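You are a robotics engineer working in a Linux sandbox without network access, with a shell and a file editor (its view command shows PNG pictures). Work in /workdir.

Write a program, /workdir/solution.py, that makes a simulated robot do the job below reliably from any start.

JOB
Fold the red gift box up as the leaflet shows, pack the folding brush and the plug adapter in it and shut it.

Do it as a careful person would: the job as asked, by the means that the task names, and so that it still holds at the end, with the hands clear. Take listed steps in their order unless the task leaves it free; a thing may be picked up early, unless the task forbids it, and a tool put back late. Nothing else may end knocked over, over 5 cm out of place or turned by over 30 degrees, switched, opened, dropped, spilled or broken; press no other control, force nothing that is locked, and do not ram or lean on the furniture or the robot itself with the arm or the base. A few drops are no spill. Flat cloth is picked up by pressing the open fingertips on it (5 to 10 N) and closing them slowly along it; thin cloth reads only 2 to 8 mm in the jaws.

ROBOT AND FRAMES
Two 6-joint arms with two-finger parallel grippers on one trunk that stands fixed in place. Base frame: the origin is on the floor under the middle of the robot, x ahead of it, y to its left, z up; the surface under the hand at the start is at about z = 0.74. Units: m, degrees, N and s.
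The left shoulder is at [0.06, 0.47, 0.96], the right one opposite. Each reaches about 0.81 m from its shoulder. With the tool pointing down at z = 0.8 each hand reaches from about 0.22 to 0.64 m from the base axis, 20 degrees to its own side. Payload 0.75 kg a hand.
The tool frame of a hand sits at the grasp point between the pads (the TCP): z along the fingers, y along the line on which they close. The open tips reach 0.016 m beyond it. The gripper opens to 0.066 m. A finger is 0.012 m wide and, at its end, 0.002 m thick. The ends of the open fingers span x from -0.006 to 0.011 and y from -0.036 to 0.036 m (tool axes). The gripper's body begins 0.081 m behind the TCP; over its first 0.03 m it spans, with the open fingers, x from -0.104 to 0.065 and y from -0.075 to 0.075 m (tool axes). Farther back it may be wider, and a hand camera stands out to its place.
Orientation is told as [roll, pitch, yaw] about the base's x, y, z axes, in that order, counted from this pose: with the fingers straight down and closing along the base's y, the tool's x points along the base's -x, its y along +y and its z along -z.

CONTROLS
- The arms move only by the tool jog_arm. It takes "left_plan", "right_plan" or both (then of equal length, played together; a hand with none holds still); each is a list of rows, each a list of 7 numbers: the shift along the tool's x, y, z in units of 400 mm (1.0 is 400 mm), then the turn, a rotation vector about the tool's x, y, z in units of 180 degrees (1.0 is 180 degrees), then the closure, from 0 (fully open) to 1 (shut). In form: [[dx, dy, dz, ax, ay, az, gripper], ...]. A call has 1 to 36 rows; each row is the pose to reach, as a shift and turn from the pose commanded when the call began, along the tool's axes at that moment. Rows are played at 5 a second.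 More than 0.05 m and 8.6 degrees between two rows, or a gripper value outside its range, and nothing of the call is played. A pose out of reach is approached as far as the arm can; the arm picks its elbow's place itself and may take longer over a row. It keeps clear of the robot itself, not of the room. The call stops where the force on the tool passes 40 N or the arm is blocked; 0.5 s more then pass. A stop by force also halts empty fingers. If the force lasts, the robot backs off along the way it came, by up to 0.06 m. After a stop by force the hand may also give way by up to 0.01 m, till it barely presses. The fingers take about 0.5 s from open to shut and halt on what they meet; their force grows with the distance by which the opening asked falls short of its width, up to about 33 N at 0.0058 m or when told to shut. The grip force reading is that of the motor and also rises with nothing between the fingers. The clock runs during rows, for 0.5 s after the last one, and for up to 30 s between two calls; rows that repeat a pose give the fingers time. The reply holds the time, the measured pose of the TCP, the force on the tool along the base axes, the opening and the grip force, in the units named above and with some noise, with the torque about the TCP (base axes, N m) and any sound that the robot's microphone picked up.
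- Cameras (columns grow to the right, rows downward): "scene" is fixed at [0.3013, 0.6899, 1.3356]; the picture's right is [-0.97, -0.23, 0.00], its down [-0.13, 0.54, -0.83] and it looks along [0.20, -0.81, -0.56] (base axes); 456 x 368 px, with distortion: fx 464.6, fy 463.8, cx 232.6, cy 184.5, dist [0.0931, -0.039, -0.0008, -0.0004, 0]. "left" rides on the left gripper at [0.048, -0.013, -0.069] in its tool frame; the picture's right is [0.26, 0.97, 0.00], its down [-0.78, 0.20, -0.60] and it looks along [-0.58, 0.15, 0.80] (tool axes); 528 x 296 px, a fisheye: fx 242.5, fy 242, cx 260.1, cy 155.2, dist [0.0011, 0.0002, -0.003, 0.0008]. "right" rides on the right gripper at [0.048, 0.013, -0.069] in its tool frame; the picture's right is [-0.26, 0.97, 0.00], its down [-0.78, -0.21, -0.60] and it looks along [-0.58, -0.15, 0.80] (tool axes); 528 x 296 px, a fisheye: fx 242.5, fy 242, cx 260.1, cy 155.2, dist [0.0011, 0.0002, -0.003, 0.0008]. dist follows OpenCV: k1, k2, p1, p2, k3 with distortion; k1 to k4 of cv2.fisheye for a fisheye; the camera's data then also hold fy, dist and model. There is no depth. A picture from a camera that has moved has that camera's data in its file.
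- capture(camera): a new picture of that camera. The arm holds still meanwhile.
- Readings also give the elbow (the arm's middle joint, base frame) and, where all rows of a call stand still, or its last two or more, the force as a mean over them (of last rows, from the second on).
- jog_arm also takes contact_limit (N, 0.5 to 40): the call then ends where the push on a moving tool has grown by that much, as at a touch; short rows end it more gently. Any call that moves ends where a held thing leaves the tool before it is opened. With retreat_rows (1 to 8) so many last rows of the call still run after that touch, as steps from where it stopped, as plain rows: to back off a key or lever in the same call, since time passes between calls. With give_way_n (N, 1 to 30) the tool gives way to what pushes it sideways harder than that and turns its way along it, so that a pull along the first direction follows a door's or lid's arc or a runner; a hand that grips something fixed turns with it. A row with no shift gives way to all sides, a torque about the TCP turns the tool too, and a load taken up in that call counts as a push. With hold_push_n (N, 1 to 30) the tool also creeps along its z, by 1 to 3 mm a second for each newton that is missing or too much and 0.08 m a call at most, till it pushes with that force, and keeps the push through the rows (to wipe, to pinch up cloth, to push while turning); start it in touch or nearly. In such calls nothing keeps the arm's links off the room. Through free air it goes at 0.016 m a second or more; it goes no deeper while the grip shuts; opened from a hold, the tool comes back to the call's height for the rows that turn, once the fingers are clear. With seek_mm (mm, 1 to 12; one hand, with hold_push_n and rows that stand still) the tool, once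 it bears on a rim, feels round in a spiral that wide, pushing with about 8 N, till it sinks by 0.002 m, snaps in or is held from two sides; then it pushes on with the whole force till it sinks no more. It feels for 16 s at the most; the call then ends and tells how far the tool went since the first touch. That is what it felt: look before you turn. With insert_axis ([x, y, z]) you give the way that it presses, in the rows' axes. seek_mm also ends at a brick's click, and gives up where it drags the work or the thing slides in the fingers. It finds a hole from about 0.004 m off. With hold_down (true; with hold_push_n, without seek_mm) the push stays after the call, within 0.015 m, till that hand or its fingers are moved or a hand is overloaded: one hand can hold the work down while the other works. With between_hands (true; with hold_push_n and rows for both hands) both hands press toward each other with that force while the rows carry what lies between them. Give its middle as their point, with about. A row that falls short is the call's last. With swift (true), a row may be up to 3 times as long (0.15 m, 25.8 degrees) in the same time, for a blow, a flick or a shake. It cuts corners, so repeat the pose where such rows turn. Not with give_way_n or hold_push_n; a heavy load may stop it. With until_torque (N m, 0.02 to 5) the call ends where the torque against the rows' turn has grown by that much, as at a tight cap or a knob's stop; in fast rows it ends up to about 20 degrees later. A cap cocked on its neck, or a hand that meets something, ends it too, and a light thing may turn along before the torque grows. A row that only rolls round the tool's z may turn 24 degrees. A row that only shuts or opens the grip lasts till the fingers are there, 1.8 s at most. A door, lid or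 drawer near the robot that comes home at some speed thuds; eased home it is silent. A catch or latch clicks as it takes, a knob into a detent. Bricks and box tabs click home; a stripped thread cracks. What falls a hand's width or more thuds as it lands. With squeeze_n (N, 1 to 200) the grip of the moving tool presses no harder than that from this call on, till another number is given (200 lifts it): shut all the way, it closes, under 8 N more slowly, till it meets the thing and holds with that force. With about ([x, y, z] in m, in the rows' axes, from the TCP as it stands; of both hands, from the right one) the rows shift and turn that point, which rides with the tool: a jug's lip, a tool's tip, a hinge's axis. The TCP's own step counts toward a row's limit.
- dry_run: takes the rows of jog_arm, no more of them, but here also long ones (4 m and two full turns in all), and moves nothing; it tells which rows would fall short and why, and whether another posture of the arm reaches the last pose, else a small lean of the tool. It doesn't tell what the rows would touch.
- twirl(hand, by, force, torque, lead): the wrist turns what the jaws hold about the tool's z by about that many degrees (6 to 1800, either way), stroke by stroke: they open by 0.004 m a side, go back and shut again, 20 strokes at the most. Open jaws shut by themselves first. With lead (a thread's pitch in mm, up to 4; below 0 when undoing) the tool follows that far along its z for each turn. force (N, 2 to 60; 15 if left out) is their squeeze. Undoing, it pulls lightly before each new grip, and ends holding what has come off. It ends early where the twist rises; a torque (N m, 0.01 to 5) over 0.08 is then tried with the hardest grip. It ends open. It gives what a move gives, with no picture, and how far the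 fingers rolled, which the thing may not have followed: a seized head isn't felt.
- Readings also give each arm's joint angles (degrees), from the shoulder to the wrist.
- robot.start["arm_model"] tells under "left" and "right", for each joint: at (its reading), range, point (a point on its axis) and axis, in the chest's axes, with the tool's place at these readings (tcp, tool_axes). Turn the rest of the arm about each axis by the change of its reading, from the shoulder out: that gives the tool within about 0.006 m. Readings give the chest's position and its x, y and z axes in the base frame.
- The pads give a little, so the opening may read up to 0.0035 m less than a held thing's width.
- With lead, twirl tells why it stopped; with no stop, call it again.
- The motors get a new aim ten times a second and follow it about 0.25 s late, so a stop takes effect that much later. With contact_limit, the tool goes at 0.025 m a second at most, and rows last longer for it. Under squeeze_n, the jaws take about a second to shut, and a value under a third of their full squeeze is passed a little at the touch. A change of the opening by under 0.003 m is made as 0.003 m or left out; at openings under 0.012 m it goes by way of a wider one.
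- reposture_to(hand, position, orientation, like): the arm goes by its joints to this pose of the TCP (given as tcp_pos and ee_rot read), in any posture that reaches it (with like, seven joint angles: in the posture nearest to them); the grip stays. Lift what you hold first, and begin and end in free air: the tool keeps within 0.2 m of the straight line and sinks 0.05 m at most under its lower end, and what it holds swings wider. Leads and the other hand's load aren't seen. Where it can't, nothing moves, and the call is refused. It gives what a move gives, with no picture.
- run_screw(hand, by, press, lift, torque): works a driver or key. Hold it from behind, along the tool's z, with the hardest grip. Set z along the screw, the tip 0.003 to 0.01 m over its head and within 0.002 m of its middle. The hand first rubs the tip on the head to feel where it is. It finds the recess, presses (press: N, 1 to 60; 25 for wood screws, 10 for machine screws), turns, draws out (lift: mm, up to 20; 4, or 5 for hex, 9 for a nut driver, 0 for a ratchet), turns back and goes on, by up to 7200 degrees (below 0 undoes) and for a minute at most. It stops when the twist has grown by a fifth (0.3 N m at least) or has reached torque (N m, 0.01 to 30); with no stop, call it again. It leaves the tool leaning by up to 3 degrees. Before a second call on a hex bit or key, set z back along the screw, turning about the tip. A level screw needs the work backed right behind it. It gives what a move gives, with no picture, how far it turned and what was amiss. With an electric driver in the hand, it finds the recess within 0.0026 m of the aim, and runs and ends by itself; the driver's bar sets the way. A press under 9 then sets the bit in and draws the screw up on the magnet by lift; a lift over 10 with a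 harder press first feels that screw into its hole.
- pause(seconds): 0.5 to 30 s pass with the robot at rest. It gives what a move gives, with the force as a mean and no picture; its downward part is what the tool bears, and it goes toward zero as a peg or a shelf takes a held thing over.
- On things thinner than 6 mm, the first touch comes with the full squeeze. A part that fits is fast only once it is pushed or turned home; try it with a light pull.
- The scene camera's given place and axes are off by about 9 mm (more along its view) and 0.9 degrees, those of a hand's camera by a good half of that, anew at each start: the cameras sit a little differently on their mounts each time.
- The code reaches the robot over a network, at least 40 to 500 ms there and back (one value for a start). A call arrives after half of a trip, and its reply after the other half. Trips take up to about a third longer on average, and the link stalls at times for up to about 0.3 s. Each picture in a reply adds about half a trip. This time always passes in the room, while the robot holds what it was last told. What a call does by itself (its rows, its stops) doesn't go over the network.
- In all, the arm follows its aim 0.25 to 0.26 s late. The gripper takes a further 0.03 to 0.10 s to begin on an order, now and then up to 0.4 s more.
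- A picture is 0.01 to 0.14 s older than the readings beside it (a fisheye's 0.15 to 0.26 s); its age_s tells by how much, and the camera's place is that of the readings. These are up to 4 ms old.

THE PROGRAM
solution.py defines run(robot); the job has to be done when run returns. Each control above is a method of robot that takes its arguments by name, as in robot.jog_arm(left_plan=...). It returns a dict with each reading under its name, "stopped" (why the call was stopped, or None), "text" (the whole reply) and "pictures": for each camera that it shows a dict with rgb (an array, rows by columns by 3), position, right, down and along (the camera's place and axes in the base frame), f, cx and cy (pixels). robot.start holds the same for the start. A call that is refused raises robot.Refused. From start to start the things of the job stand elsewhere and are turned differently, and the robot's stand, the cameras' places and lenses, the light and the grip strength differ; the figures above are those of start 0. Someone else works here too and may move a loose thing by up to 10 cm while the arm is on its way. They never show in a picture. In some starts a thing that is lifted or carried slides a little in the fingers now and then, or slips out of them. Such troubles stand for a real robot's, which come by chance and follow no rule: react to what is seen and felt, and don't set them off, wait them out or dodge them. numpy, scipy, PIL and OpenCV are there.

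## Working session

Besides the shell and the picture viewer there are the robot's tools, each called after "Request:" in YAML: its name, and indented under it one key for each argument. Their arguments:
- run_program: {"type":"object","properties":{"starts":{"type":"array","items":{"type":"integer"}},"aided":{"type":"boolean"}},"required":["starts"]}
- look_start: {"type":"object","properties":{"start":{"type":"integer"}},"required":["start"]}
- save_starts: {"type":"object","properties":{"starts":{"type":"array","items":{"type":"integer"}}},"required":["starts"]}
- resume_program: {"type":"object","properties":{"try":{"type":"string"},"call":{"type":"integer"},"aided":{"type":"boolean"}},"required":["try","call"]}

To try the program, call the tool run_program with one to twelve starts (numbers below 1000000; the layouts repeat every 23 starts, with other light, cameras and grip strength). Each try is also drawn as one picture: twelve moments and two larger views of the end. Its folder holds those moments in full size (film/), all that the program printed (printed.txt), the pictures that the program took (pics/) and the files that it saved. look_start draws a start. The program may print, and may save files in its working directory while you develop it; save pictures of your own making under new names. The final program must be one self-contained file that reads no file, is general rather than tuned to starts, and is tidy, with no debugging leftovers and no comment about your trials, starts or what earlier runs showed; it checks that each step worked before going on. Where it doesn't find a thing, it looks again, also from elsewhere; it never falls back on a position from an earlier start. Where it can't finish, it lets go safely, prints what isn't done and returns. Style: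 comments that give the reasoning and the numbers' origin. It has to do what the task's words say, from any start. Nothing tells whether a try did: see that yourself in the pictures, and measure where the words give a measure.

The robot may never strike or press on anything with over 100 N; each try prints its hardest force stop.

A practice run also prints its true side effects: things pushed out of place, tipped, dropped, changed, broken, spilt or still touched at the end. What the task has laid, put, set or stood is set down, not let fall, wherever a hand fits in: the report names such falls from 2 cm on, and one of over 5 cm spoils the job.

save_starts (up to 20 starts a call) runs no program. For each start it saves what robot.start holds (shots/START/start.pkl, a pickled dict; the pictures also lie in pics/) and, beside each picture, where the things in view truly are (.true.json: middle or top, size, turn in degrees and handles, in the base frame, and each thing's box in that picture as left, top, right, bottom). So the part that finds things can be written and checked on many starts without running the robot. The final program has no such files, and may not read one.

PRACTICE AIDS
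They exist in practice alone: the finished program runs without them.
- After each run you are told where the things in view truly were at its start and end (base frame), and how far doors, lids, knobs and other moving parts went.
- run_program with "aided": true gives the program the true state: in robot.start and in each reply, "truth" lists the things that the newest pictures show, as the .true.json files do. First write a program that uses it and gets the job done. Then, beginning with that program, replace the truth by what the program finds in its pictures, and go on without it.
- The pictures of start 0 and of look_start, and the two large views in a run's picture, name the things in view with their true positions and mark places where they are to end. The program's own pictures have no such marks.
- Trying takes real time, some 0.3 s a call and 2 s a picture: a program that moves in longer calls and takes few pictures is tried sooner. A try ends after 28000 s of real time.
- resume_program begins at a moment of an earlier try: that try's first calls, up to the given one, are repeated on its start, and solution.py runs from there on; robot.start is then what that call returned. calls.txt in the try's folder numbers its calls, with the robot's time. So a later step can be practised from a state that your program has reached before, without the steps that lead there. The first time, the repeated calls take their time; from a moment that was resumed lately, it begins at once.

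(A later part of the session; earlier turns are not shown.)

```bash
cd /workdir && cat src/bench.py
```

```text
# --------------------------------------------------------------- the bench

class Bench(Body):
    """The robot, with what it knows of the box and the room."""

    def __init__(self, robot):
        super().__init__(robot)
        self.box = None
        self.loose = []           # creases that were bent since the last look
        self.items = {}           # poses by name of those seen on the table
        self.packed = {}          # the same, in the box's frame, of those that lie well in it
        self.edge = -1.0          # y of the table's right edge
        # Until the table has been surveyed, anything on its far half may be 0.1 m high.
        self.standing = standing_points(0.1 * (CELLS[..., 0] > 0.55))

    def other(self, arm):
        return self.arms[1 - self.arms.index(arm)]

    def lying(self):
        return [item for item in ITEMS if item.name in self.items]

    def scenery(self, *without):
        """Points on what lies and stands around the box."""
        return np.vstack([self.standing] + [item_points(item, self.items[item.name])
                                            for item in self.lying() if item not in without])

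    def things(self, arm):
        """Points on all that this arm must not hit."""
        other = self.other(arm)
        card = [apply(self.box.pose, self.box.points())] if self.box else []
        return np.vstack(card + [self.scenery()] + other.parts(other.q, other.gap))

    def route(self, arm, goal, gap):
        """A way through free air: out in a straight line, across by the joints, in in a straight line."""
        things = self.things(arm)

        def exits(T, gap):
            for back, up in ((0, 0), (0, 50), (50, 0), (50, 50), (0, 110), (90, 0), (60, 110), (0, 170)):
                end = move(0, 0, up) @ T @ move(0, 0, -back)
                q = arm.ik(polyline([T, end], 0.015, 5))
                if arm.slack(q[1:]) > -2:
                    room = arm.clearance(q, gap, things)
                    if room.min() > min(room[0], 8) - 1.5:
                        yield back + up, end, q[-1]

        ways = product(exits(arm.goal, arm.gap), list(exits(goal, gap)), (0, 70, 150))
        best = 8, None
        for (out, start, q0), (back, _, q1), rise in sorted(ways, key=lambda w: w[0][0] + w[1][0] + w[2]):
            middle = arm.ik(move(0, 0, rise) @ arm.fk((q0 + q1) / 2))
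            q = np.vstack([np.linspace(q0, middle, 14), np.linspace(middle, q1, 14)])
            if not arm.slack(q) > -2:
                continue
            lowest = 1000 * (apply(arm.fk(q), hand_points(gap))[..., 2].min() - TABLE)
            room = min(arm.clearance(q, max(gap, arm.gap), things).min(), lowest + 10)
            if room > best[0]:
                best = room, ([start] if out else [], [middle, q1] if rise else [q1], [goal] if back else [])
            if room > 25:
                break
        return best[1]

    def reach(self, arm, goal, gap=None):
        """Bring the hand to a true pose, clear of everything; without a gap, its grip stays."""
        width = arm.gap if gap is None else gap
        way = self.route(arm, goal, width)
        if not way and not self.other(arm).busy and not arm.busy:
            arm.busy = True
            try:
                self.park(self.other(arm))
            finally:
                arm.busy = False
            way = self.route(arm, goal, width)
        if not way:
            raise Trouble(f"the {arm.hand} arm has no free way")
        out, across, back = way
        if out:
            self.go(arm, *out)
        self.swing(arm, *across, gap=gap)
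        self.sync(arm, arm.aim)
        if back:
            self.go(arm, *back, hold=1)

    # ---- looking

    def view(self, arm=None):
        pic = self.picture(arm)
        camera = arm.camera(pic["q"]) if arm else camera_pose(pic)
        return View(pic, camera, STAND_PARTS + [part for arm in self.arms for part in arm.parts(arm.q, arm.gap)])

    def aim_camera(self, arm, target, distance=340, slope=40, veer=0):
        """Put the hand's camera that far (mm) from the target, looking down on it from its own side."""
        things, gap = self.things(arm), 66 if arm.empty else arm.gap
        changes = product((0, 50, 100, 160), (0, -12, 12, -24), (0, -20, 20, -40, 40))
        for farther, steeper, aside in sorted(changes, key=lambda c: c[0] / 3 + abs(c[1]) + abs(c[2]) * 0.7):
            # The clear part of the picture lies about 21 degrees off the fingers' axis.
            T = (pose(p=target) @ turn(2, arm.heading(target) + veer + aside) @ turn(1, -slope - steeper)
                 @ move(0, 0, distance + farther) @ turn(1, 21) @ DOWN @ move(-48, 0, 69))
            q = arm.ik(T)[None]
            if arm.slack(q) > 5 and arm.clearance(q, gap, things)[0] > 40:
                if apart(T, arm.goal)[0] > 0.03 or apart(T, arm.goal)[1] > 8 or gap > arm.gap + 5:
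                    self.reach(arm, T, None if arm.load else gap)
                return
        raise Trouble(f"the {arm.hand} hand has no place to look from")

    def overview(self, veer=0):
        """Both hands stand back and look at the box."""
        points = apply(self.box.pose, self.box.points())
        target = (points.min(0) + points.max(0)) / 2
        for arm in sorted(self.arms, key=lambda arm: np.linalg.norm(arm.goal[:3, 3] - target)):
            self.aim_camera(arm, target, veer=veer * np.sign(arm.shoulder[1]))
        return [self.view(arm) for arm in self.arms]

    def park(self, arm):
        """Out of the other arm's way."""
        side = np.sign(arm.shoulder[1])
        self.reach(arm, move(350, 380 * side, 1020) @ turn(2, -30 * side) @ DOWN)

    def expect(self, **angles):
        """Take it that creases now stand at these angles, until the next look."""
        self.box = self.box.but(**angles)
        self.loose += [name for name in angles if name not in self.loose]

    def look(self):
        """See where the box is and how its loose creases stand; if that fails, from other sides too."""
        for veer in (0, -30, 25):
            views = self.overview(veer)
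            box = see_box(views, self.box, self.loose)
            if mismatch(views, box) > 0.02:
                bent = [name for name in PANELS if self.box[name]]
                again = see_box(views, search_box(views, self.box, 140, 48)[0], bent)
                box = min(box, again, key=lambda box: mismatch(views, box))
            if mismatch(views, box) < 0.04:
                # Red on red, the double wall's inside is hardly seen; but the tabs leave it no choice.
                self.box, self.loose = box.but(rim=82, inner=98) if box.locked else box, []
                return
        raise Trouble("the box does not look as it should")

    def glance(self, arm):
        """A last look from just over the work: it takes out what is left of this arm's errors."""
        views = [self.view(arm)]
        box = see_box(views, self.box, self.loose, shift=3.5)
        if mismatch(views, box) > 0.1 or apart(box.pose, self.box.pose)[0] > 0.014:
            raise Trouble("the box is not where it was")
        self.box = box

    def find_blank(self, veer):
        """Search the scene picture and, if that isn't enough, the hands' pictures from more and more places."""
        def search(views):
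            return search_box(views, Box(x=380, y=-80, yaw=0), 300, 180)

        views = [self.view()]
        for y in (None, 0, -200, 200):
            if y is not None:
                for arm in self.arms:
                    self.aim_camera(arm, mm(380, y, 740), distance=400)
                views += [self.view(arm) for arm in self.arms] + [self.view()]
            box, share = search(views)
            if share > 0.35:
                self.box = box
                self.box, share = search(views + self.overview(veer))
                if share > 0.45:
                    return
        raise Trouble("the flat box was not found")

    def calibrate(self):
        """Find the blank and the arms' errors; anew if the blank was moved meanwhile."""
        for arm in self.arms:
            self.sync(arm, arm.q)
        for attempt, veer in enumerate((0, -30, 25, 0)):
            self.find_blank(veer)
            sights, views = {arm: [] for arm in self.arms}, []

            def note(view):
                sight = sight_of(view, self.box)
                views.append(view)
                if sight:
                    sights[view.pic["arm"]].append(sight)
                    self.box, good = fit_errors(sights, self.box)
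                    return good

            for view in self.overview():
                note(view)
            for arm in self.arms:
                self.park(self.other(arm))
                pic = views[self.arms.index(arm)].pic
                for q in telling_postures(arm, pic, self.box, self.things(arm), 10, attempt):
                    if self.route(arm, arm.fk(q), 66):
                        self.reach(arm, arm.fk(q), 66)
                        note(self.view(arm))
            last = self.overview()
            good = [note(view) for view in last][-1]
            for view in views:
                view.camera = view.pic["arm"].camera(view.pic["q"])
            before, after = (see_box(pair, self.box) for pair in (views[:2], last))
            shift, angle = apart(before.pose, after.pose)
            if good and min(good) >= 9 and shift < 0.003 and angle < 1:
                return views
        raise Trouble("the arms could not be calibrated")

    def sweep(self, x):
        """Pictures of a strip across the table, x mm ahead."""
        views = []
        for arm in self.arms:
            side = np.sign(arm.shoulder[1])
            for y in (-190, -40, 110, 260):
                self.aim_camera(arm, mm(x, side * y, 740), distance=310, slope=35)
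                views.append(self.view(arm))
        return views

    def note_item(self, item, views, allowed=True):
        """Search the table, short of the leaflets at its far edge. Tells whether the item was found."""
        x, y, _ = np.moveaxis(CELLS, -1, 0)
        allowed = allowed & (x > 0.15) & (x < 0.73) & (y > self.edge) & (distance_map(self.standing) > 12)
        T, score = find_item(item, views, allowed)
        if score > 0.38:
            self.items[item.name] = T
        return score > 0.38

    def survey(self, views):
        """Learn where the table ends and what is on it."""
        views = views[-2:] + self.sweep(580)
        self.edge = table_edge(views, self.box)
        self.standing = standing_points(neighbour_heights(views))
        for item in ITEMS:
            self.note_item(item, views)
```

```bash
cd /workdir && cat src/pack.py src/main.py src/calibrate.py && cat devrun.py exp.py mk.sh fk.sh sm.sh st.sh lg.sh
```

```text
# ----------------------------------------------------------------- packing

# The items lie side by side, clear of where the wings and the flap come down. The fingers
# widen upward: at the back they pass between the ears, and at the front they have to lean
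# off the wall, so the adapter is set down on one edge.
SLOTS = {BRUSH.name: [move(0, 38, CARD)],
         ADAPTER.name: [move(x, -17, CARD + 2) @ turn(0, -8) for x in (-30, 30)]}
# Corners of the floor's part in which each must end; the brush has to leave the adapter its room.
INSIDE = {BRUSH.name: (mm(-81, 8), mm(81, 66)), ADAPTER.name: (mm(-81, -47), mm(81, 66))}


def grasp(lean, roll, spin, skew=0):
    """The hand across an item, in its frame, with the lowest fingertip corner 4 mm over the table."""
    up = 4 + 6 * np.abs(np.sin(np.radians(lean))) + 28 * np.abs(np.sin(np.radians(roll)))
    return (turn(2, skew) @ move(-5 * np.tan(np.radians(lean)), 0, up) @ turn(1, lean) @ turn(0, roll)
            @ turn(2, spin) @ DOWN @ FINGERTIP)


def grasp_table(*ranges):
    """Grasps from the most upright and square on."""
    lean, roll, spin, skew = np.array(list(product(*ranges))).T
    G = grasp(lean, roll, spin, skew)[np.argsort(np.abs(lean) + 2 * np.abs(roll) + 2 * np.abs(skew), kind="stable")]
    return G[apply(G, np.vstack(BLOCK_POINTS))[..., 2].min(1) > 0.008]


# The first fit between the box's walls; the others reach farther and do for sliding an item nearer.
NEAT_GRASPS = grasp_table(range(-30, 31, 5), (-6, 0, 6), (0, 180), (0,))
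FAR_GRASPS = grasp_table(range(-50, 51, 5), (-12, -6, 0, 6, 12), (0, 180), range(-30, 31, 10))


def down_onto(T):
    return np.stack([move(0, 0, 45) @ T, T], -3)


def reachable(arm, T, grasps, things, spare, most):
    """The numbers of the first few grasps that the arm can make on an item at T."""
    joints = arm.ik(down_onto(T @ grasps))
    return list(islice((k for k in np.flatnonzero(arm.slack(joints) > spare)
                        if arm.clearance(joints[k], 66, things).min() > 3), most))


def near(T, distance):
    return np.linalg.norm(CELLS - T[:3, 3], axis=-1) < distance


def locate(bench, item):
    """Find an item: from close by where it last was, then all over the table. Note whether it is packed."""
    last, found, views = bench.items.get(item.name), False, []
    if last is not None:
        for arm in sorted(bench.arms, key=lambda arm: np.linalg.norm(last[:3, 3] - arm.shoulder)):
            bench.aim_camera(arm, last[:3, 3], distance=250, slope=22)
            views.append(bench.view(arm))
            if found := bench.note_item(item, views, near(last, 0.15)):
                break
    if not (found or any(bench.note_item(item, bench.sweep(x)) for x in (580, 430, 290, 650))):
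        raise Trouble(f"the {item.name} was not found")
    T = inv(bench.box.pose) @ bench.items[item.name]
    points = item_points(item, T)[:, :2]
    if np.all(np.abs(T[:2, 3]) < mm(88, 62)):
        bench.items[item.name] = move(0, 0, CARD) @ bench.items[item.name]
        if np.all((points > INSIDE[item.name][0]) & (points < INSIDE[item.name][1])):
            bench.packed[item.name] = T
            del bench.items[item.name]


def close_in(bench, arm, item, G, gap):
    """Bring the hand down to an item, after a last look from just above it. Gives the item's pose."""
    T = bench.items[item.name]
    bench.clear_for(arm, down_onto(T @ G), gap)
    bench.reach(arm, down_onto(T @ G)[0], 66)
    arm.busy = True
    seen, score = find_item(item, [bench.view(arm)], near(T, 0.13))
    if score > 0.38:
        seen[2, 3] = T[2, 3]
        seen = min(seen, seen @ turn(2, 180), key=lambda S: apart(S, T)[1])
        if apart(seen, T)[0] > 0.014 or apart(seen, T)[1] > 15:
            raise Trouble(f"the {item.name} is not where it was")
        T = seen
    bench.go(arm, *down_onto(T @ G), gap=gap, hold=1)
    return T


def take(bench, arm, item, G):
    bench.items[item.name] = close_in(bench, arm, item, G, 66)
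    if not -5 < bench.grip(arm, arm.goal, 25) - item.size[1] < 22:
        raise Trouble(f"the {item.name} was missed")
    arm.load = inv(G) @ move(0, 0, item.size[2] / 2), np.array([item.reach, item.size[1] / 2, item.size[2] / 2])
    return bench.items.pop(item.name)


def carry(bench, arm, item, G, origin, goal, move_there, gap):
    """Bring the held item to `goal` and let go; if the way fails with it still in the hand, put it back."""
    try:
        move_there()
    except Trouble:
        goal = arm.now @ inv(G)
        goal[2, 3] = TABLE
        if arm.gap > item.size[1] - 6:
            goal = origin
            bench.reach(arm, down_onto(goal @ G)[0])
            bench.go(arm, goal @ G, hold=1)
        raise
    finally:
        bench.items[item.name], arm.load = goal, None
    bench.release(arm, gap)


def with_box(bench, things):
    return np.vstack([things, apply(bench.box.pose, bench.box.points())])


def low_distance(points):
    """The distance map of what is low enough to be in a sliding thing's way."""
    return distance_map(points[points[:, 2] < TABLE + 0.07])


def plan_slide(bench, item, things, wanted, grasps=FAR_GRASPS, turns=range(-80, 81, 20)):
    """An arm, its grasp and the item's path over the table to the nearest place that is wanted; or None."""
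    T, distance = bench.items[item.name], low_distance(things)

    def margin(T):
        points = item_points(item, T)
        return min(distance[cells_of(points)].min(), 1000 * (points[..., 1].min() - bench.edge) - 20)

    offers = [(arm, grasps[k]) for arm in bench.arms for k in reachable(arm, T, grasps, things, 3, 12)]
    moves = sorted(product(range(30, 200, 20), range(0, 360, 20), turns), key=lambda m: m[0] + abs(m[2]))
    for far, heading, turned in moves * bool(offers):
        goal = pose(p=turn(2, heading)[:3, 0] * far / 1000) @ T @ turn(2, turned)
        path = polyline([T, goal], 0.012, 4)
        if margin(goal) > 20 and margin(path) > min(margin(T), 10) - 2 and wanted(goal):
            for arm, G in offers:
                q = arm.ik(np.array([*path, move(0, 0, 45) @ goal]) @ G)
                if arm.slack(q) > 3 and arm.clearance(q, 66, things).min() > 3:
                    return arm, G, path


def slide(bench, item, arm, G, path):
    """Move an item along the table between the fingers."""
    bench.clear_for(arm, path @ G, 66)
    carry(bench, arm, item, G, take(bench, arm, item, G), path[-1],
          lambda: bench.go(arm, *move(0, 0, 3) @ path[1:] @ G, path[-1] @ G, hold=1), 66)
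    bench.leave(arm, down_onto(path[-1] @ G)[0])


def drag(bench, item, arm, G, path):
    """Draw an item along the table with the fingertips on its top."""
    close_in(bench, arm, item, G, 16)
    bench.go(arm, arm.goal, push=7, hold=1)
    bench.items[item.name] = path[-1]
    bench.go(arm, *path[1:] @ G, push=2 * unit((path[-1] - path[0])[:3, 3]) - 7 * Z, hold=1)
    bench.leave(arm, down_onto(path[-1] @ G)[0])


def make_room(bench, options):
    """Slide an item out of the way that keeps the box from a good place. Tells whether that could be done."""
    lying = bench.lying()
    for group in [[item] for item in lying[::-1]] + [lying] * (len(lying) > 1):
        goal = bench.better_place(options, bench.scenery(*group))
        if goal is None:
            continue
        way = bench.plan(goal, options, bench.scenery(*group)).way
        swept = np.vstack([*apply(polyline([bench.box.pose, goal], 0.012, 3), bench.box.points()),
                           *apply(goal @ way.poses, hand_points(way.gap))])
        distance = low_distance(swept)
        for item in group:
            def room(T):
                return distance[cells_of(item_points(item, T))].min()

            if room(bench.items[item.name]) < 20:
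                locate(bench, item)
                if plan := plan_slide(bench, item, with_box(bench, bench.scenery(item)), lambda T: room(T) > 30):
                    slide(bench, item, *plan)
                    return True
    return False


def fitting_grasps(bench, item):
    """The grasps with which the item fits into a slot, each with its ways down there."""
    gap, card, fitting = item.size[1] + 6, raised(bench.box), []
    packed = np.vstack([item_points(other, bench.packed[other.name]) for other in ITEMS
                        if other.name in bench.packed] + [card])
    for G in NEAT_GRASPS:
        # The way down is nearer to the box's middle than the slot is.
        ways = [move(0, -200 * slot[1, 3] * np.array([1, 1, 0]), [80, 30, 0]) @ slot @ turn(2, flip) @ G
                for slot, flip in product(SLOTS[item.name], (0, 180))]
        fitting.append((G, [poses for poses in ways if hand_distance(poses, gap, card).min() > 3
                            and hand_distance(poses, gap, packed).min() > -3]))
    return [(G, ways) for G, ways in fitting if ways]


def clear_box_of(bench, item, arm, G, path):
    """Move the box out of the way of an item's slide."""
    q, card = arm.ik(down_onto(path[::2] @ G).reshape(-1, 4, 4)), bench.box.points()[::2]
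    distance = distance_map(item_points(item, path).reshape(-1, 3))

    def suits(_, frame):
        points = apply(frame, card)
        return distance[cells_of(points)].min() > 30 and arm.clearance(q, 66, points).min() > 10

    bench.station([Way(None, np.array([move(0, 0, 80) @ turn(2, spin) @ DOWN]), 66, suits=suits) for spin in (0, 180)])


def fetch(bench, item, fitting):
    """Slide an item to where one of the fitting grasps can be made; if it is too far to be gripped, drag it nearer."""
    neat, around = np.reshape([G for G, _ in fitting[:22]], (-1, 4, 4)), bench.scenery(item)
    presses = np.array([pressing((0, 0, item.size[2]), heading, tilt, spin, 16)
                        for tilt, heading, spin in product((20, 30, 40, 50), range(0, 360, 20), (0, 180))])
    for means, later, spare, how in ((slide, neat, 14, ()), (drag, FAR_GRASPS, 12, (presses, [0]))):
        for things in (with_box(bench, around), around):
            def wanted(T):
                return any(reachable(arm, T, later, things, spare, 1) for arm in bench.arms)

            if plan := plan_slide(bench, item, things, wanted, *how):
                if things is around:
                    clear_box_of(bench, item, *plan)
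                return means(bench, item, *plan)
    raise Trouble(f"the {item.name} lies where no hand can move it")


def packing_ways(bench, item, fitting):
    """Ways to lower the item into one of its slots, with grasps that an arm can make where it lies."""
    T, card, ways = bench.items[item.name], raised(bench.box), []
    grasps = np.reshape([G for G, _ in fitting], (-1, 4, 4))
    for arm in bench.arms:
        offers = []
        for k in reachable(arm, T, grasps, bench.scenery(item), ENOUGH, 14):
            def suits(by, frame, arm=arm, q=arm.ik(down_onto(T @ grasps[k]))):
                return by is arm and arm.clearance(q, 66, apply(frame, card)).min() > 3

            offers += [Way((grasps[k], poses), poses, item.size[1] + 6, suits=suits) for poses in fitting[k][1]]
        ways += offers[:20]
    return ways


def pack_item(bench, names):
    item = next(item for item in ITEMS if item.name in names)
    fitting = fitting_grasps(bench, item)
    for _ in range(4):
        locate(bench, item)
        if item.name in bench.packed:
            return
        if ways := packing_ways(bench, item, fitting):
            break
        fetch(bench, item, fitting)
    else:
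        raise Trouble(f"the {item.name} could not be brought within reach")
    arm, (G, poses), _ = bench.station(ways)
    poses, origin = bench.box.pose @ poses, take(bench, arm, item, G)

    def move_there():
        bench.go(arm, move(0, 0, 20) @ arm.goal)
        bench.reach(arm, poses[0])
        if arm.gap < item.size[1] - 6:
            raise Trouble(f"the {item.name} slipped out")
        bench.go(arm, *poses[1:], hold=1)

    carry(bench, arm, item, G, origin, poses[-1] @ inv(G), move_there, item.size[1] + 6)
    bench.leave(arm, move(0, 0, 80) @ arm.goal)
    locate(bench, item)


# ----------------------------------------------------------------- the job

def stages(bench):
    """The leaflet's steps: what is to be done, by which step, to what, and how it shows to be done."""
    def past(angle):
        return lambda name: bench.box[name] > angle

    return [("raise the sides", raise_panel, SIDES, past(55)),
            ("set the sides upright", overbend_side, SIDES, past(78)),
            ("fold the ears in", fold_ear, EARS, past(65)),
            ("crease the front wall", crease_front, ["front"], past(15)),
            ("raise it and roll the inner wall over", roll_inner_wall, ["front"], past(84)),
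            ("press its tabs home", press_tabs, ["tabs"], lambda _: bench.clicks >= TABS),
            ("raise the lid's wings", raise_panel, WINGS, past(50)),
            ("raise the flap and the back wall", raise_back, ["back"], past(25)),
            ("pack the brush and the adapter", pack_item, [item.name for item in ITEMS], bench.packed.__contains__),
            ("crease the lid", crease_lid, ["lid"], past(12)),
            ("tuck the wings and the flap in", tuck_lid, ["flap"], past(82)),
            ("press the lid flush", press_lid, ["lid"], lambda _: bench.box["back"] + bench.box["lid"] > 178.5)]


def run(robot):
    bench = Worker(robot)
    todo = stages(bench)
    try:
        bench.survey(bench.calibrate())
        while todo:
            bench.persist(*todo[0][1:])
            todo.pop(0)
        print("The box is folded, packed and shut.")
    except Trouble as trouble:
        bench.back_off()
        print(f"Giving up: {trouble}. Not done: {'; '.join(stage[0] for stage in todo)}.")


# ------------------------------------------------------------- calibration
# The flat blank is a known target: each picture of it tells where a hand's camera truly
# is, and a dozen of them give the 18 errors of that arm.

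# How large the errors come (rad, m): base, joint zeros of shoulder to wrist, camera mount.
ERROR_SIZES = np.repeat([0.01, 0.005, 0.015, 0.05, 0.008, 0.005], 3)
# What those errors can't explain, such as play and flexing (rad, m).
PLAY = np.repeat([0.004, 0.0008], 3)

Sight = namedtuple("Sight", "q camera weight")


def small_twists(D):
    return np.concatenate([rotvec(D[..., :3, :3]), D[..., :3, 3]], -1)


def sight_of(view, box):
    found = locate_camera(view, box)
    if found:
        doubt = np.linalg.inv(found[1]) + np.diag(PLAY ** 2)
        return Sight(view.pic["q"], found[0], np.linalg.cholesky(np.linalg.inv(doubt)).T)


def fit_errors(sights, box):
    """Set the arms' errors from their sights. Gives the blank's place and each arm's number of good sights."""
    stacks = {arm: [np.array(column) for column in zip(*rows)] for arm, rows in sights.items() if rows}

    def split(x):
        return box.but(x=x[0], y=x[1], yaw=x[2]), x[3:].reshape(-1, 18) * ERROR_SIZES

    def misses(x):
        placed, errors = split(x)
        return [(weight @ small_twists(inv(placed.pose @ camera) @ arm.camera(q, err))[..., None])[..., 0]
                for (arm, (q, camera, weight)), err in zip(stacks.items(), errors)]

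    x = np.concatenate([[box["x"], box["y"], box["yaw"]]] + [arm.err / ERROR_SIZES for arm in stacks])
    x = least_squares(lambda x: np.r_[np.vstack(misses(x)).ravel(), x[3:]], x, loss="cauchy", f_scale=2.5,
                      ftol=1e-4).x
    placed, errors = split(x)
    for arm, err in zip(stacks, errors):
        arm.err = err
    return placed, [int(np.sum(np.linalg.norm(miss, axis=1) < 6)) for miss in misses(x)]


def telling_postures(arm, pic, box, things, count, seed):
    """Postures over the blank that together tell the most about the arm's errors, in a short order."""
    random, n = np.random.default_rng(seed).uniform, 5000
    aims = apply(box.pose, np.c_[random(-0.12, 0.12, n), random(-0.15, 0.25, n), np.zeros(n)])
    T = (pose(p=aims) @ turn(2, arm.heading(aims) + random(-70, 70, n)) @ turn(1, -random(0, 60, n)) @ DOWN
         @ turn(2, random(-180, 180, n)) @ turn(1, 12) @ move(0, 0, -random(110, 230, n)))
    q = arm.ik(T)
    near = np.linalg.norm(T[:, :2, 3] - apply(box.pose, mm(0, 50, 0))[:2], axis=1) < 0.23
    high = apply(T, hand_points(66)[::3])[..., 2].min(1) > TABLE + 0.085
    q = q[(arm.slack(q[:, None]) > 10) & near & high & (T[:, 0, 3] > 0.2)]
    cameras = arm.camera(q)
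    # The fingers fill the lower two fifths of the picture.
    uv = project(pic, apply(inv(cameras) @ box.pose, box.points()[::20]))
    seen = ((uv > 0) & (uv < np.multiply(pic["rgb"].shape[1::-1], (1, 0.6)))).all(-1).mean(1)
    q = q[np.argsort(-seen)[:250]]
    q = q[arm.clearance(q, 66, things) > 50]
    steps = [small_twists(inv(arm.camera(q)) @ arm.camera(q, arm.err + step)) for step in np.diag(ERROR_SIZES) / 100]
    J = np.stack(steps, -1) * 100 / PLAY[:, None]
    gains, known, chosen = np.swapaxes(J, 1, 2) @ J, np.eye(18), []
    for _ in range(count):
        worth = np.linalg.slogdet(known + gains)[1]
        worth[chosen] = 0
        chosen.append(worth.argmax())
        known = known + gains[chosen[-1]]
    return sorted(q[chosen], key=lambda q: q[3] + q[5])

# ======================= dev wrapper
import pickle,os,sys,traceback,time
np.set_printoptions(linewidth=200,suppress=True,precision=1)
NAMES={'lid':'lid','lid flap':'flap','back wall':'back','left lid wing':'left_wing','right lid wing':'right_wing','left front ear':'left_front_ear','right front ear':'right_front_ear','left back ear':'left_back_ear','right back ear':'right_back_ear','left side':'left_side','right side':'right_side','front wall':'front','wall top':'rim','inner wall':'inner'}
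SHORT={n:(''.join(w[0] for w in n.split('_')).upper() if '_' in n else n) for n in PANELS}
PIV={'lid':(0,123.8),'flap':(0,246.6),'back':(0,66.5),'left_wing':(-87,185.5),'right_wing':(87,185.5),'left_front_ear':(-120.7,-63.2),'right_front_ear':(120.7,-63.2),'left_back_ear':(-120.7,63.2),'right_back_ear':(120.7,63.2),'left_side':(-91.5,0),'right_side':(91.5,0),'front':(0,-66.5),'rim':(0,-123.5),'inner':(0,-130.5)}
def truth_box(things,old=None,guess=None):
    T={t['name'].replace('red gift box ',''):t for t in things}
    B=Box(old or {}); parts={NAMES[k]:t for k,t in T.items() if k in NAMES}
    for n,t in parts.items(): B[n]=t['now']
    t=T.get('red gift box')
    if t: B.update(x=t['centre'][0]*1000,y=t['centre'][1]*1000,yaw=t['yaw'])
    if 'inside' in T: B['yaw']=T['inside']['yaw']
    ref=guess or old
    if ref and abs(wrap(B['yaw']-ref['yaw']))>135: B['yaw']=wrap(B['yaw']+180)
    def known(n): return n=='base' or (n in parts and known(PANELS[n][0]))
    use=[n for n in parts if known(PANELS[n][0])]
    if use:
        x0=np.array([B['x'],B['y'],B['yaw']],float)
        def res(x):
            b=B.but(x=x[0],y=x[1],yaw=x[2]); fr=b.frames(); F=b.pose
            return np.r_[np.concatenate([(apply(F@fr[n],mm(*PIV[n],1.5))-parts[n]['pivot'])[:2]*1000 for n in use]),(x-x0)*([1,1,1] if t else [.001,.001,.01])]
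        x=least_squares(res,x0,max_nfev=5).x; B.update(x=x[0],y=x[1],yaw=x[2])
    B.seen=set(parts); B.lift=(t['centre'][2]-.7415,t.get('tilt')) if t else None
    return B
def brief(B,skip=True):
    return '(%.0f %.0f %.1f) '%(B['x'],B['y'],B['yaw'])+' '.join('%s%s%.0f'%(SHORT[n],'=' if n in getattr(B,'seen',PANELS) else '~',B[n]) for n in PANELS if n!='base' and abs(B[n])>1.5 and not(skip and n in SIDES+EARS+['front'] and abs(B[n]-88)<4.6) and not(skip and n in('rim','inner') and abs(B['inner']-99)<5 and abs(B['rim']-82)<5))+(' UP%.0f,%s'%(B.lift[0]*1000,B.lift[1]) if getattr(B,'lift',None) and (B.lift[0]>.0015 or (B.lift[1] or 0)>1) else '')
class DevBench(Worker):
    def __init__(s,robot):
        s.calls=0; s.log=[]; s.seen=robot.start.get('truth',[]); s._tb=None; s._old=None; s.npic=0; s.wall=0
        super().__init__(robot)
    def call(s,control,**k):
        t=time.time(); r=super().call(control,**k); s.calls+=1; s.wall+=time.time()-t
        if 'truth' in r: s.seen=r['truth']; s._old=s._tb or s._old; s._tb=None
        for l in r['text'].split('\n'):
            if any(w in l for w in('heard','stopped','short')) and 'truth' not in l: print('   ',s.calls,'NOTE',l[:200])
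        return r
    def view(s,arm=None):
        v=super().view(arm); s.npic+=1
        s.log.append(dict(call=s.calls,pic={k:(x.hand if k=='arm' and x else x) for k,x in v.pic.items()},camera=v.camera,open=np.packbits(v.open>0),truth=s.seen,box=s.box and dict(s.box),err=[a.err for a in s.arms]))
        return v
    @property
    def true(s):
        if s._tb is None: s._tb=truth_box(s.seen,s._old,s.box)
        return s._tb
    def tell(s,a,tag=''):
        if not s.seen: print(s.calls,tag,a.hand[0],'gap %.1f'%a.gap); return
        F=inv(s.box.pose); T=F@a.now; D=F@a.goal
        P=apply(inv(s.true.pose)@a.now,np.array([[3,k*a.gap/2,16] for k in(1,-1)])/1000)*1000
        f=lambda v,n=0:','.join('%.*f'%(n,x) for x in v)
        print(s.calls,tag,a.hand[0],'off',f((T[:3,3]-D[:3,3])*1000),'tips',f(P[0],1),f(P[1],1),'F',f(F[:3,:3]@a.force),'gap %.1f'%a.gap,brief(s.true))
    def mark(s,name):
        rb,lg=s.robot,s.log; s.robot=None; s.log=[]
        pickle.dump(s,open('ck_%s_%d.pkl'%(name,s.calls),'wb')); s.robot,s.log=rb,lg; print('MARK',name,s.calls,'pics',s.npic,'wall %.0f cpu %.0f sim %.0f'%(s.wall,time.process_time(),s.reply['time_s']))
    def diff(s):
        if not s.seen: return brief(s.box)
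        B,T=s.box,s.true
        return brief(B)+' | err %.0f %.0f %.1f '%(B['x']-T['x'],B['y']-T['y'],wrap(B['yaw']-T['yaw']))+' '.join('%s%+.0f'%(SHORT[n],B[n]-T[n]) for n in T.seen if abs(B[n]-T[n])>(3.5 if n not in ('rim','inner') else 8))+(' UP%.0f,%s'%(T.lift[0]*1000,T.lift[1]) if T.lift and (T.lift[0]>.0015 or (T.lift[1] or 0)>1) else '')
    verbose=False
    def together(s,tracks,hold=0,**o):
        try: super().together(tracks,hold,**o)
        finally:
            if s.verbose:
                for t in tracks:
                    if t[0].busy: s.tell(t[0],'    ')
    def look(s):
        MM.clear()
        try: super().look()
        finally: print(s.calls,'look',' '.join(MM),s.diff())
    def glance(s,arm,*a):
        MM.clear(); B=s.box
        try: super().glance(arm,*a)
        finally: print(s.calls,' glance',arm.hand[0],' '.join(MM),'%.1f %.1f %.1f'%tuple(s.box[k]-B[k] for k in('x','y','yaw')),s.diff().split('|')[-1] if s.loose else '')
    def station(s,*a):
        r=super().station(*a); print(s.calls,'station',r[0].hand[0].upper(),r[1] if len(str(r[1]))<40 else ''); return r
    def shift_box(s,goal,sc):
        super().shift_box(goal,sc); print(s.calls,' shifted',s.diff())
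    def grip(s,arm,*a,**k):
        g=super().grip(arm,*a,**k); s.tell(arm,'  grip'); return g
    def anchor(s,*a):
        B=s.box; super().anchor(*a); print(s.calls,'  anchor %.1f %.1f'%(s.box['x']-B['x'],s.box['y']-B['y']),s.diff().split('|')[-1])
MM=[]; _mm=mismatch
def mismatch(*a):
    r=_mm(*a); MM.append('%.3f'%r); return r
_fi=find_item
def find_item(*a):
    r=_fi(*a); print('   find',a[0].name[:4],'%.2f'%r[1],r[0][:2,3]*1000); return r
def chain(b,resumed,upto=99):
    if not resumed: b.survey(b.calibrate()); print(b.diff(),'edge %.3f'%b.edge); b.stage=0; b.mark('s0')
    for k,(what,step,names,done) in enumerate(stages(b)):
        if b.stage<=k<upto:
            print('==',k,what); b.persist(step,names,done); b.stage=k+1; b.mark('s%d'%(k+1))
def run(robot):
    sys.stdout=open('dev.txt','w',buffering=1)
    if robot.start['time_s']>0.5: b=pickle.load(open('/workdir/resume.pkl','rb')); b.robot=robot; b.__dict__.setdefault('clicks',0)
    else: b=DevBench(robot)
    try: body(b,robot.start['time_s']>0.5)
    except Exception: traceback.print_exc(file=sys.stdout)
    finally: pickle.dump(b.log,open('log.pkl','wb'))
def body(b,resumed):
    b.verbose=True; chain(b,resumed,12)
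cd /workdir; FILES=""; for f in geo shape arm box vision calibrate room items bench station fold pack shut main; do [ -f src/$f.py ] && FILES="$FILES src/$f.py"; done
cat $FILES > full.py
cat full.py devrun.py "$@" > devlib.py
python3 -c "import ast;ast.parse(open('devlib.py').read())"
cat > solution.py <<'F'
import sys,shutil
sys.path.insert(0,'/workdir'); sys.dont_write_bytecode=True
shutil.copy('/workdir/devlib.py','devlib_used.py')
import devlib
def run(robot): devlib.run(robot)
F
cd /workdir; export OMP_NUM_THREADS=1 OPENBLAS_NUM_THREADS=1
echo "${@:-$(seq 0 22)}" | tr ' ' '\n' | xargs -P2 -n1 python3 fake.py 2>&1 | sort -n > f1.txt
# sm.sh RUN : events only
sh lg.sh $1 ${2:-0} ${3:-99999} | grep -v ' off \|glance\|anchor\|MARK\|station\|^==\|find \|look 0.00[0-9] 0.00[0-9] \|look 0.01[0-9] 0.01[0-9] \|shifted\|held thing left' | cut -c1-150
# st.sh RUN K [maxlines] : log of stage K
awk -v k=$2 '/^== /{on=($2==k)} on' runs/$1/dev.txt | grep -v '^  File\|^    [a-z~^]\|^Trace\|^      *[~^]\|grip [lr]\|^MARK' | sed 's/^\([0-9]*\)  */\1 /; s/\.[0-9]\([, ]\)/\1/g; s/ tips//' | cut -c1-${W:-150} | head -${3:-60}
# lg.sh RUN [from] [to] : compact log
awk -v a=${2:-0} -v b=${3:-99999} '{n=$1+0; if(n>0) c=n; if(c>=a&&c<=b) print}' runs/$1/dev.txt | grep -v '^  File\|^    [a-z~^]\|^Trace\|^      *[~^]' | sed 's/^\([0-9]*\)  */\1 /; s/\.[0-9]\([, ]\)/\1/g; s/ tips//' | cut -c1-170
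```

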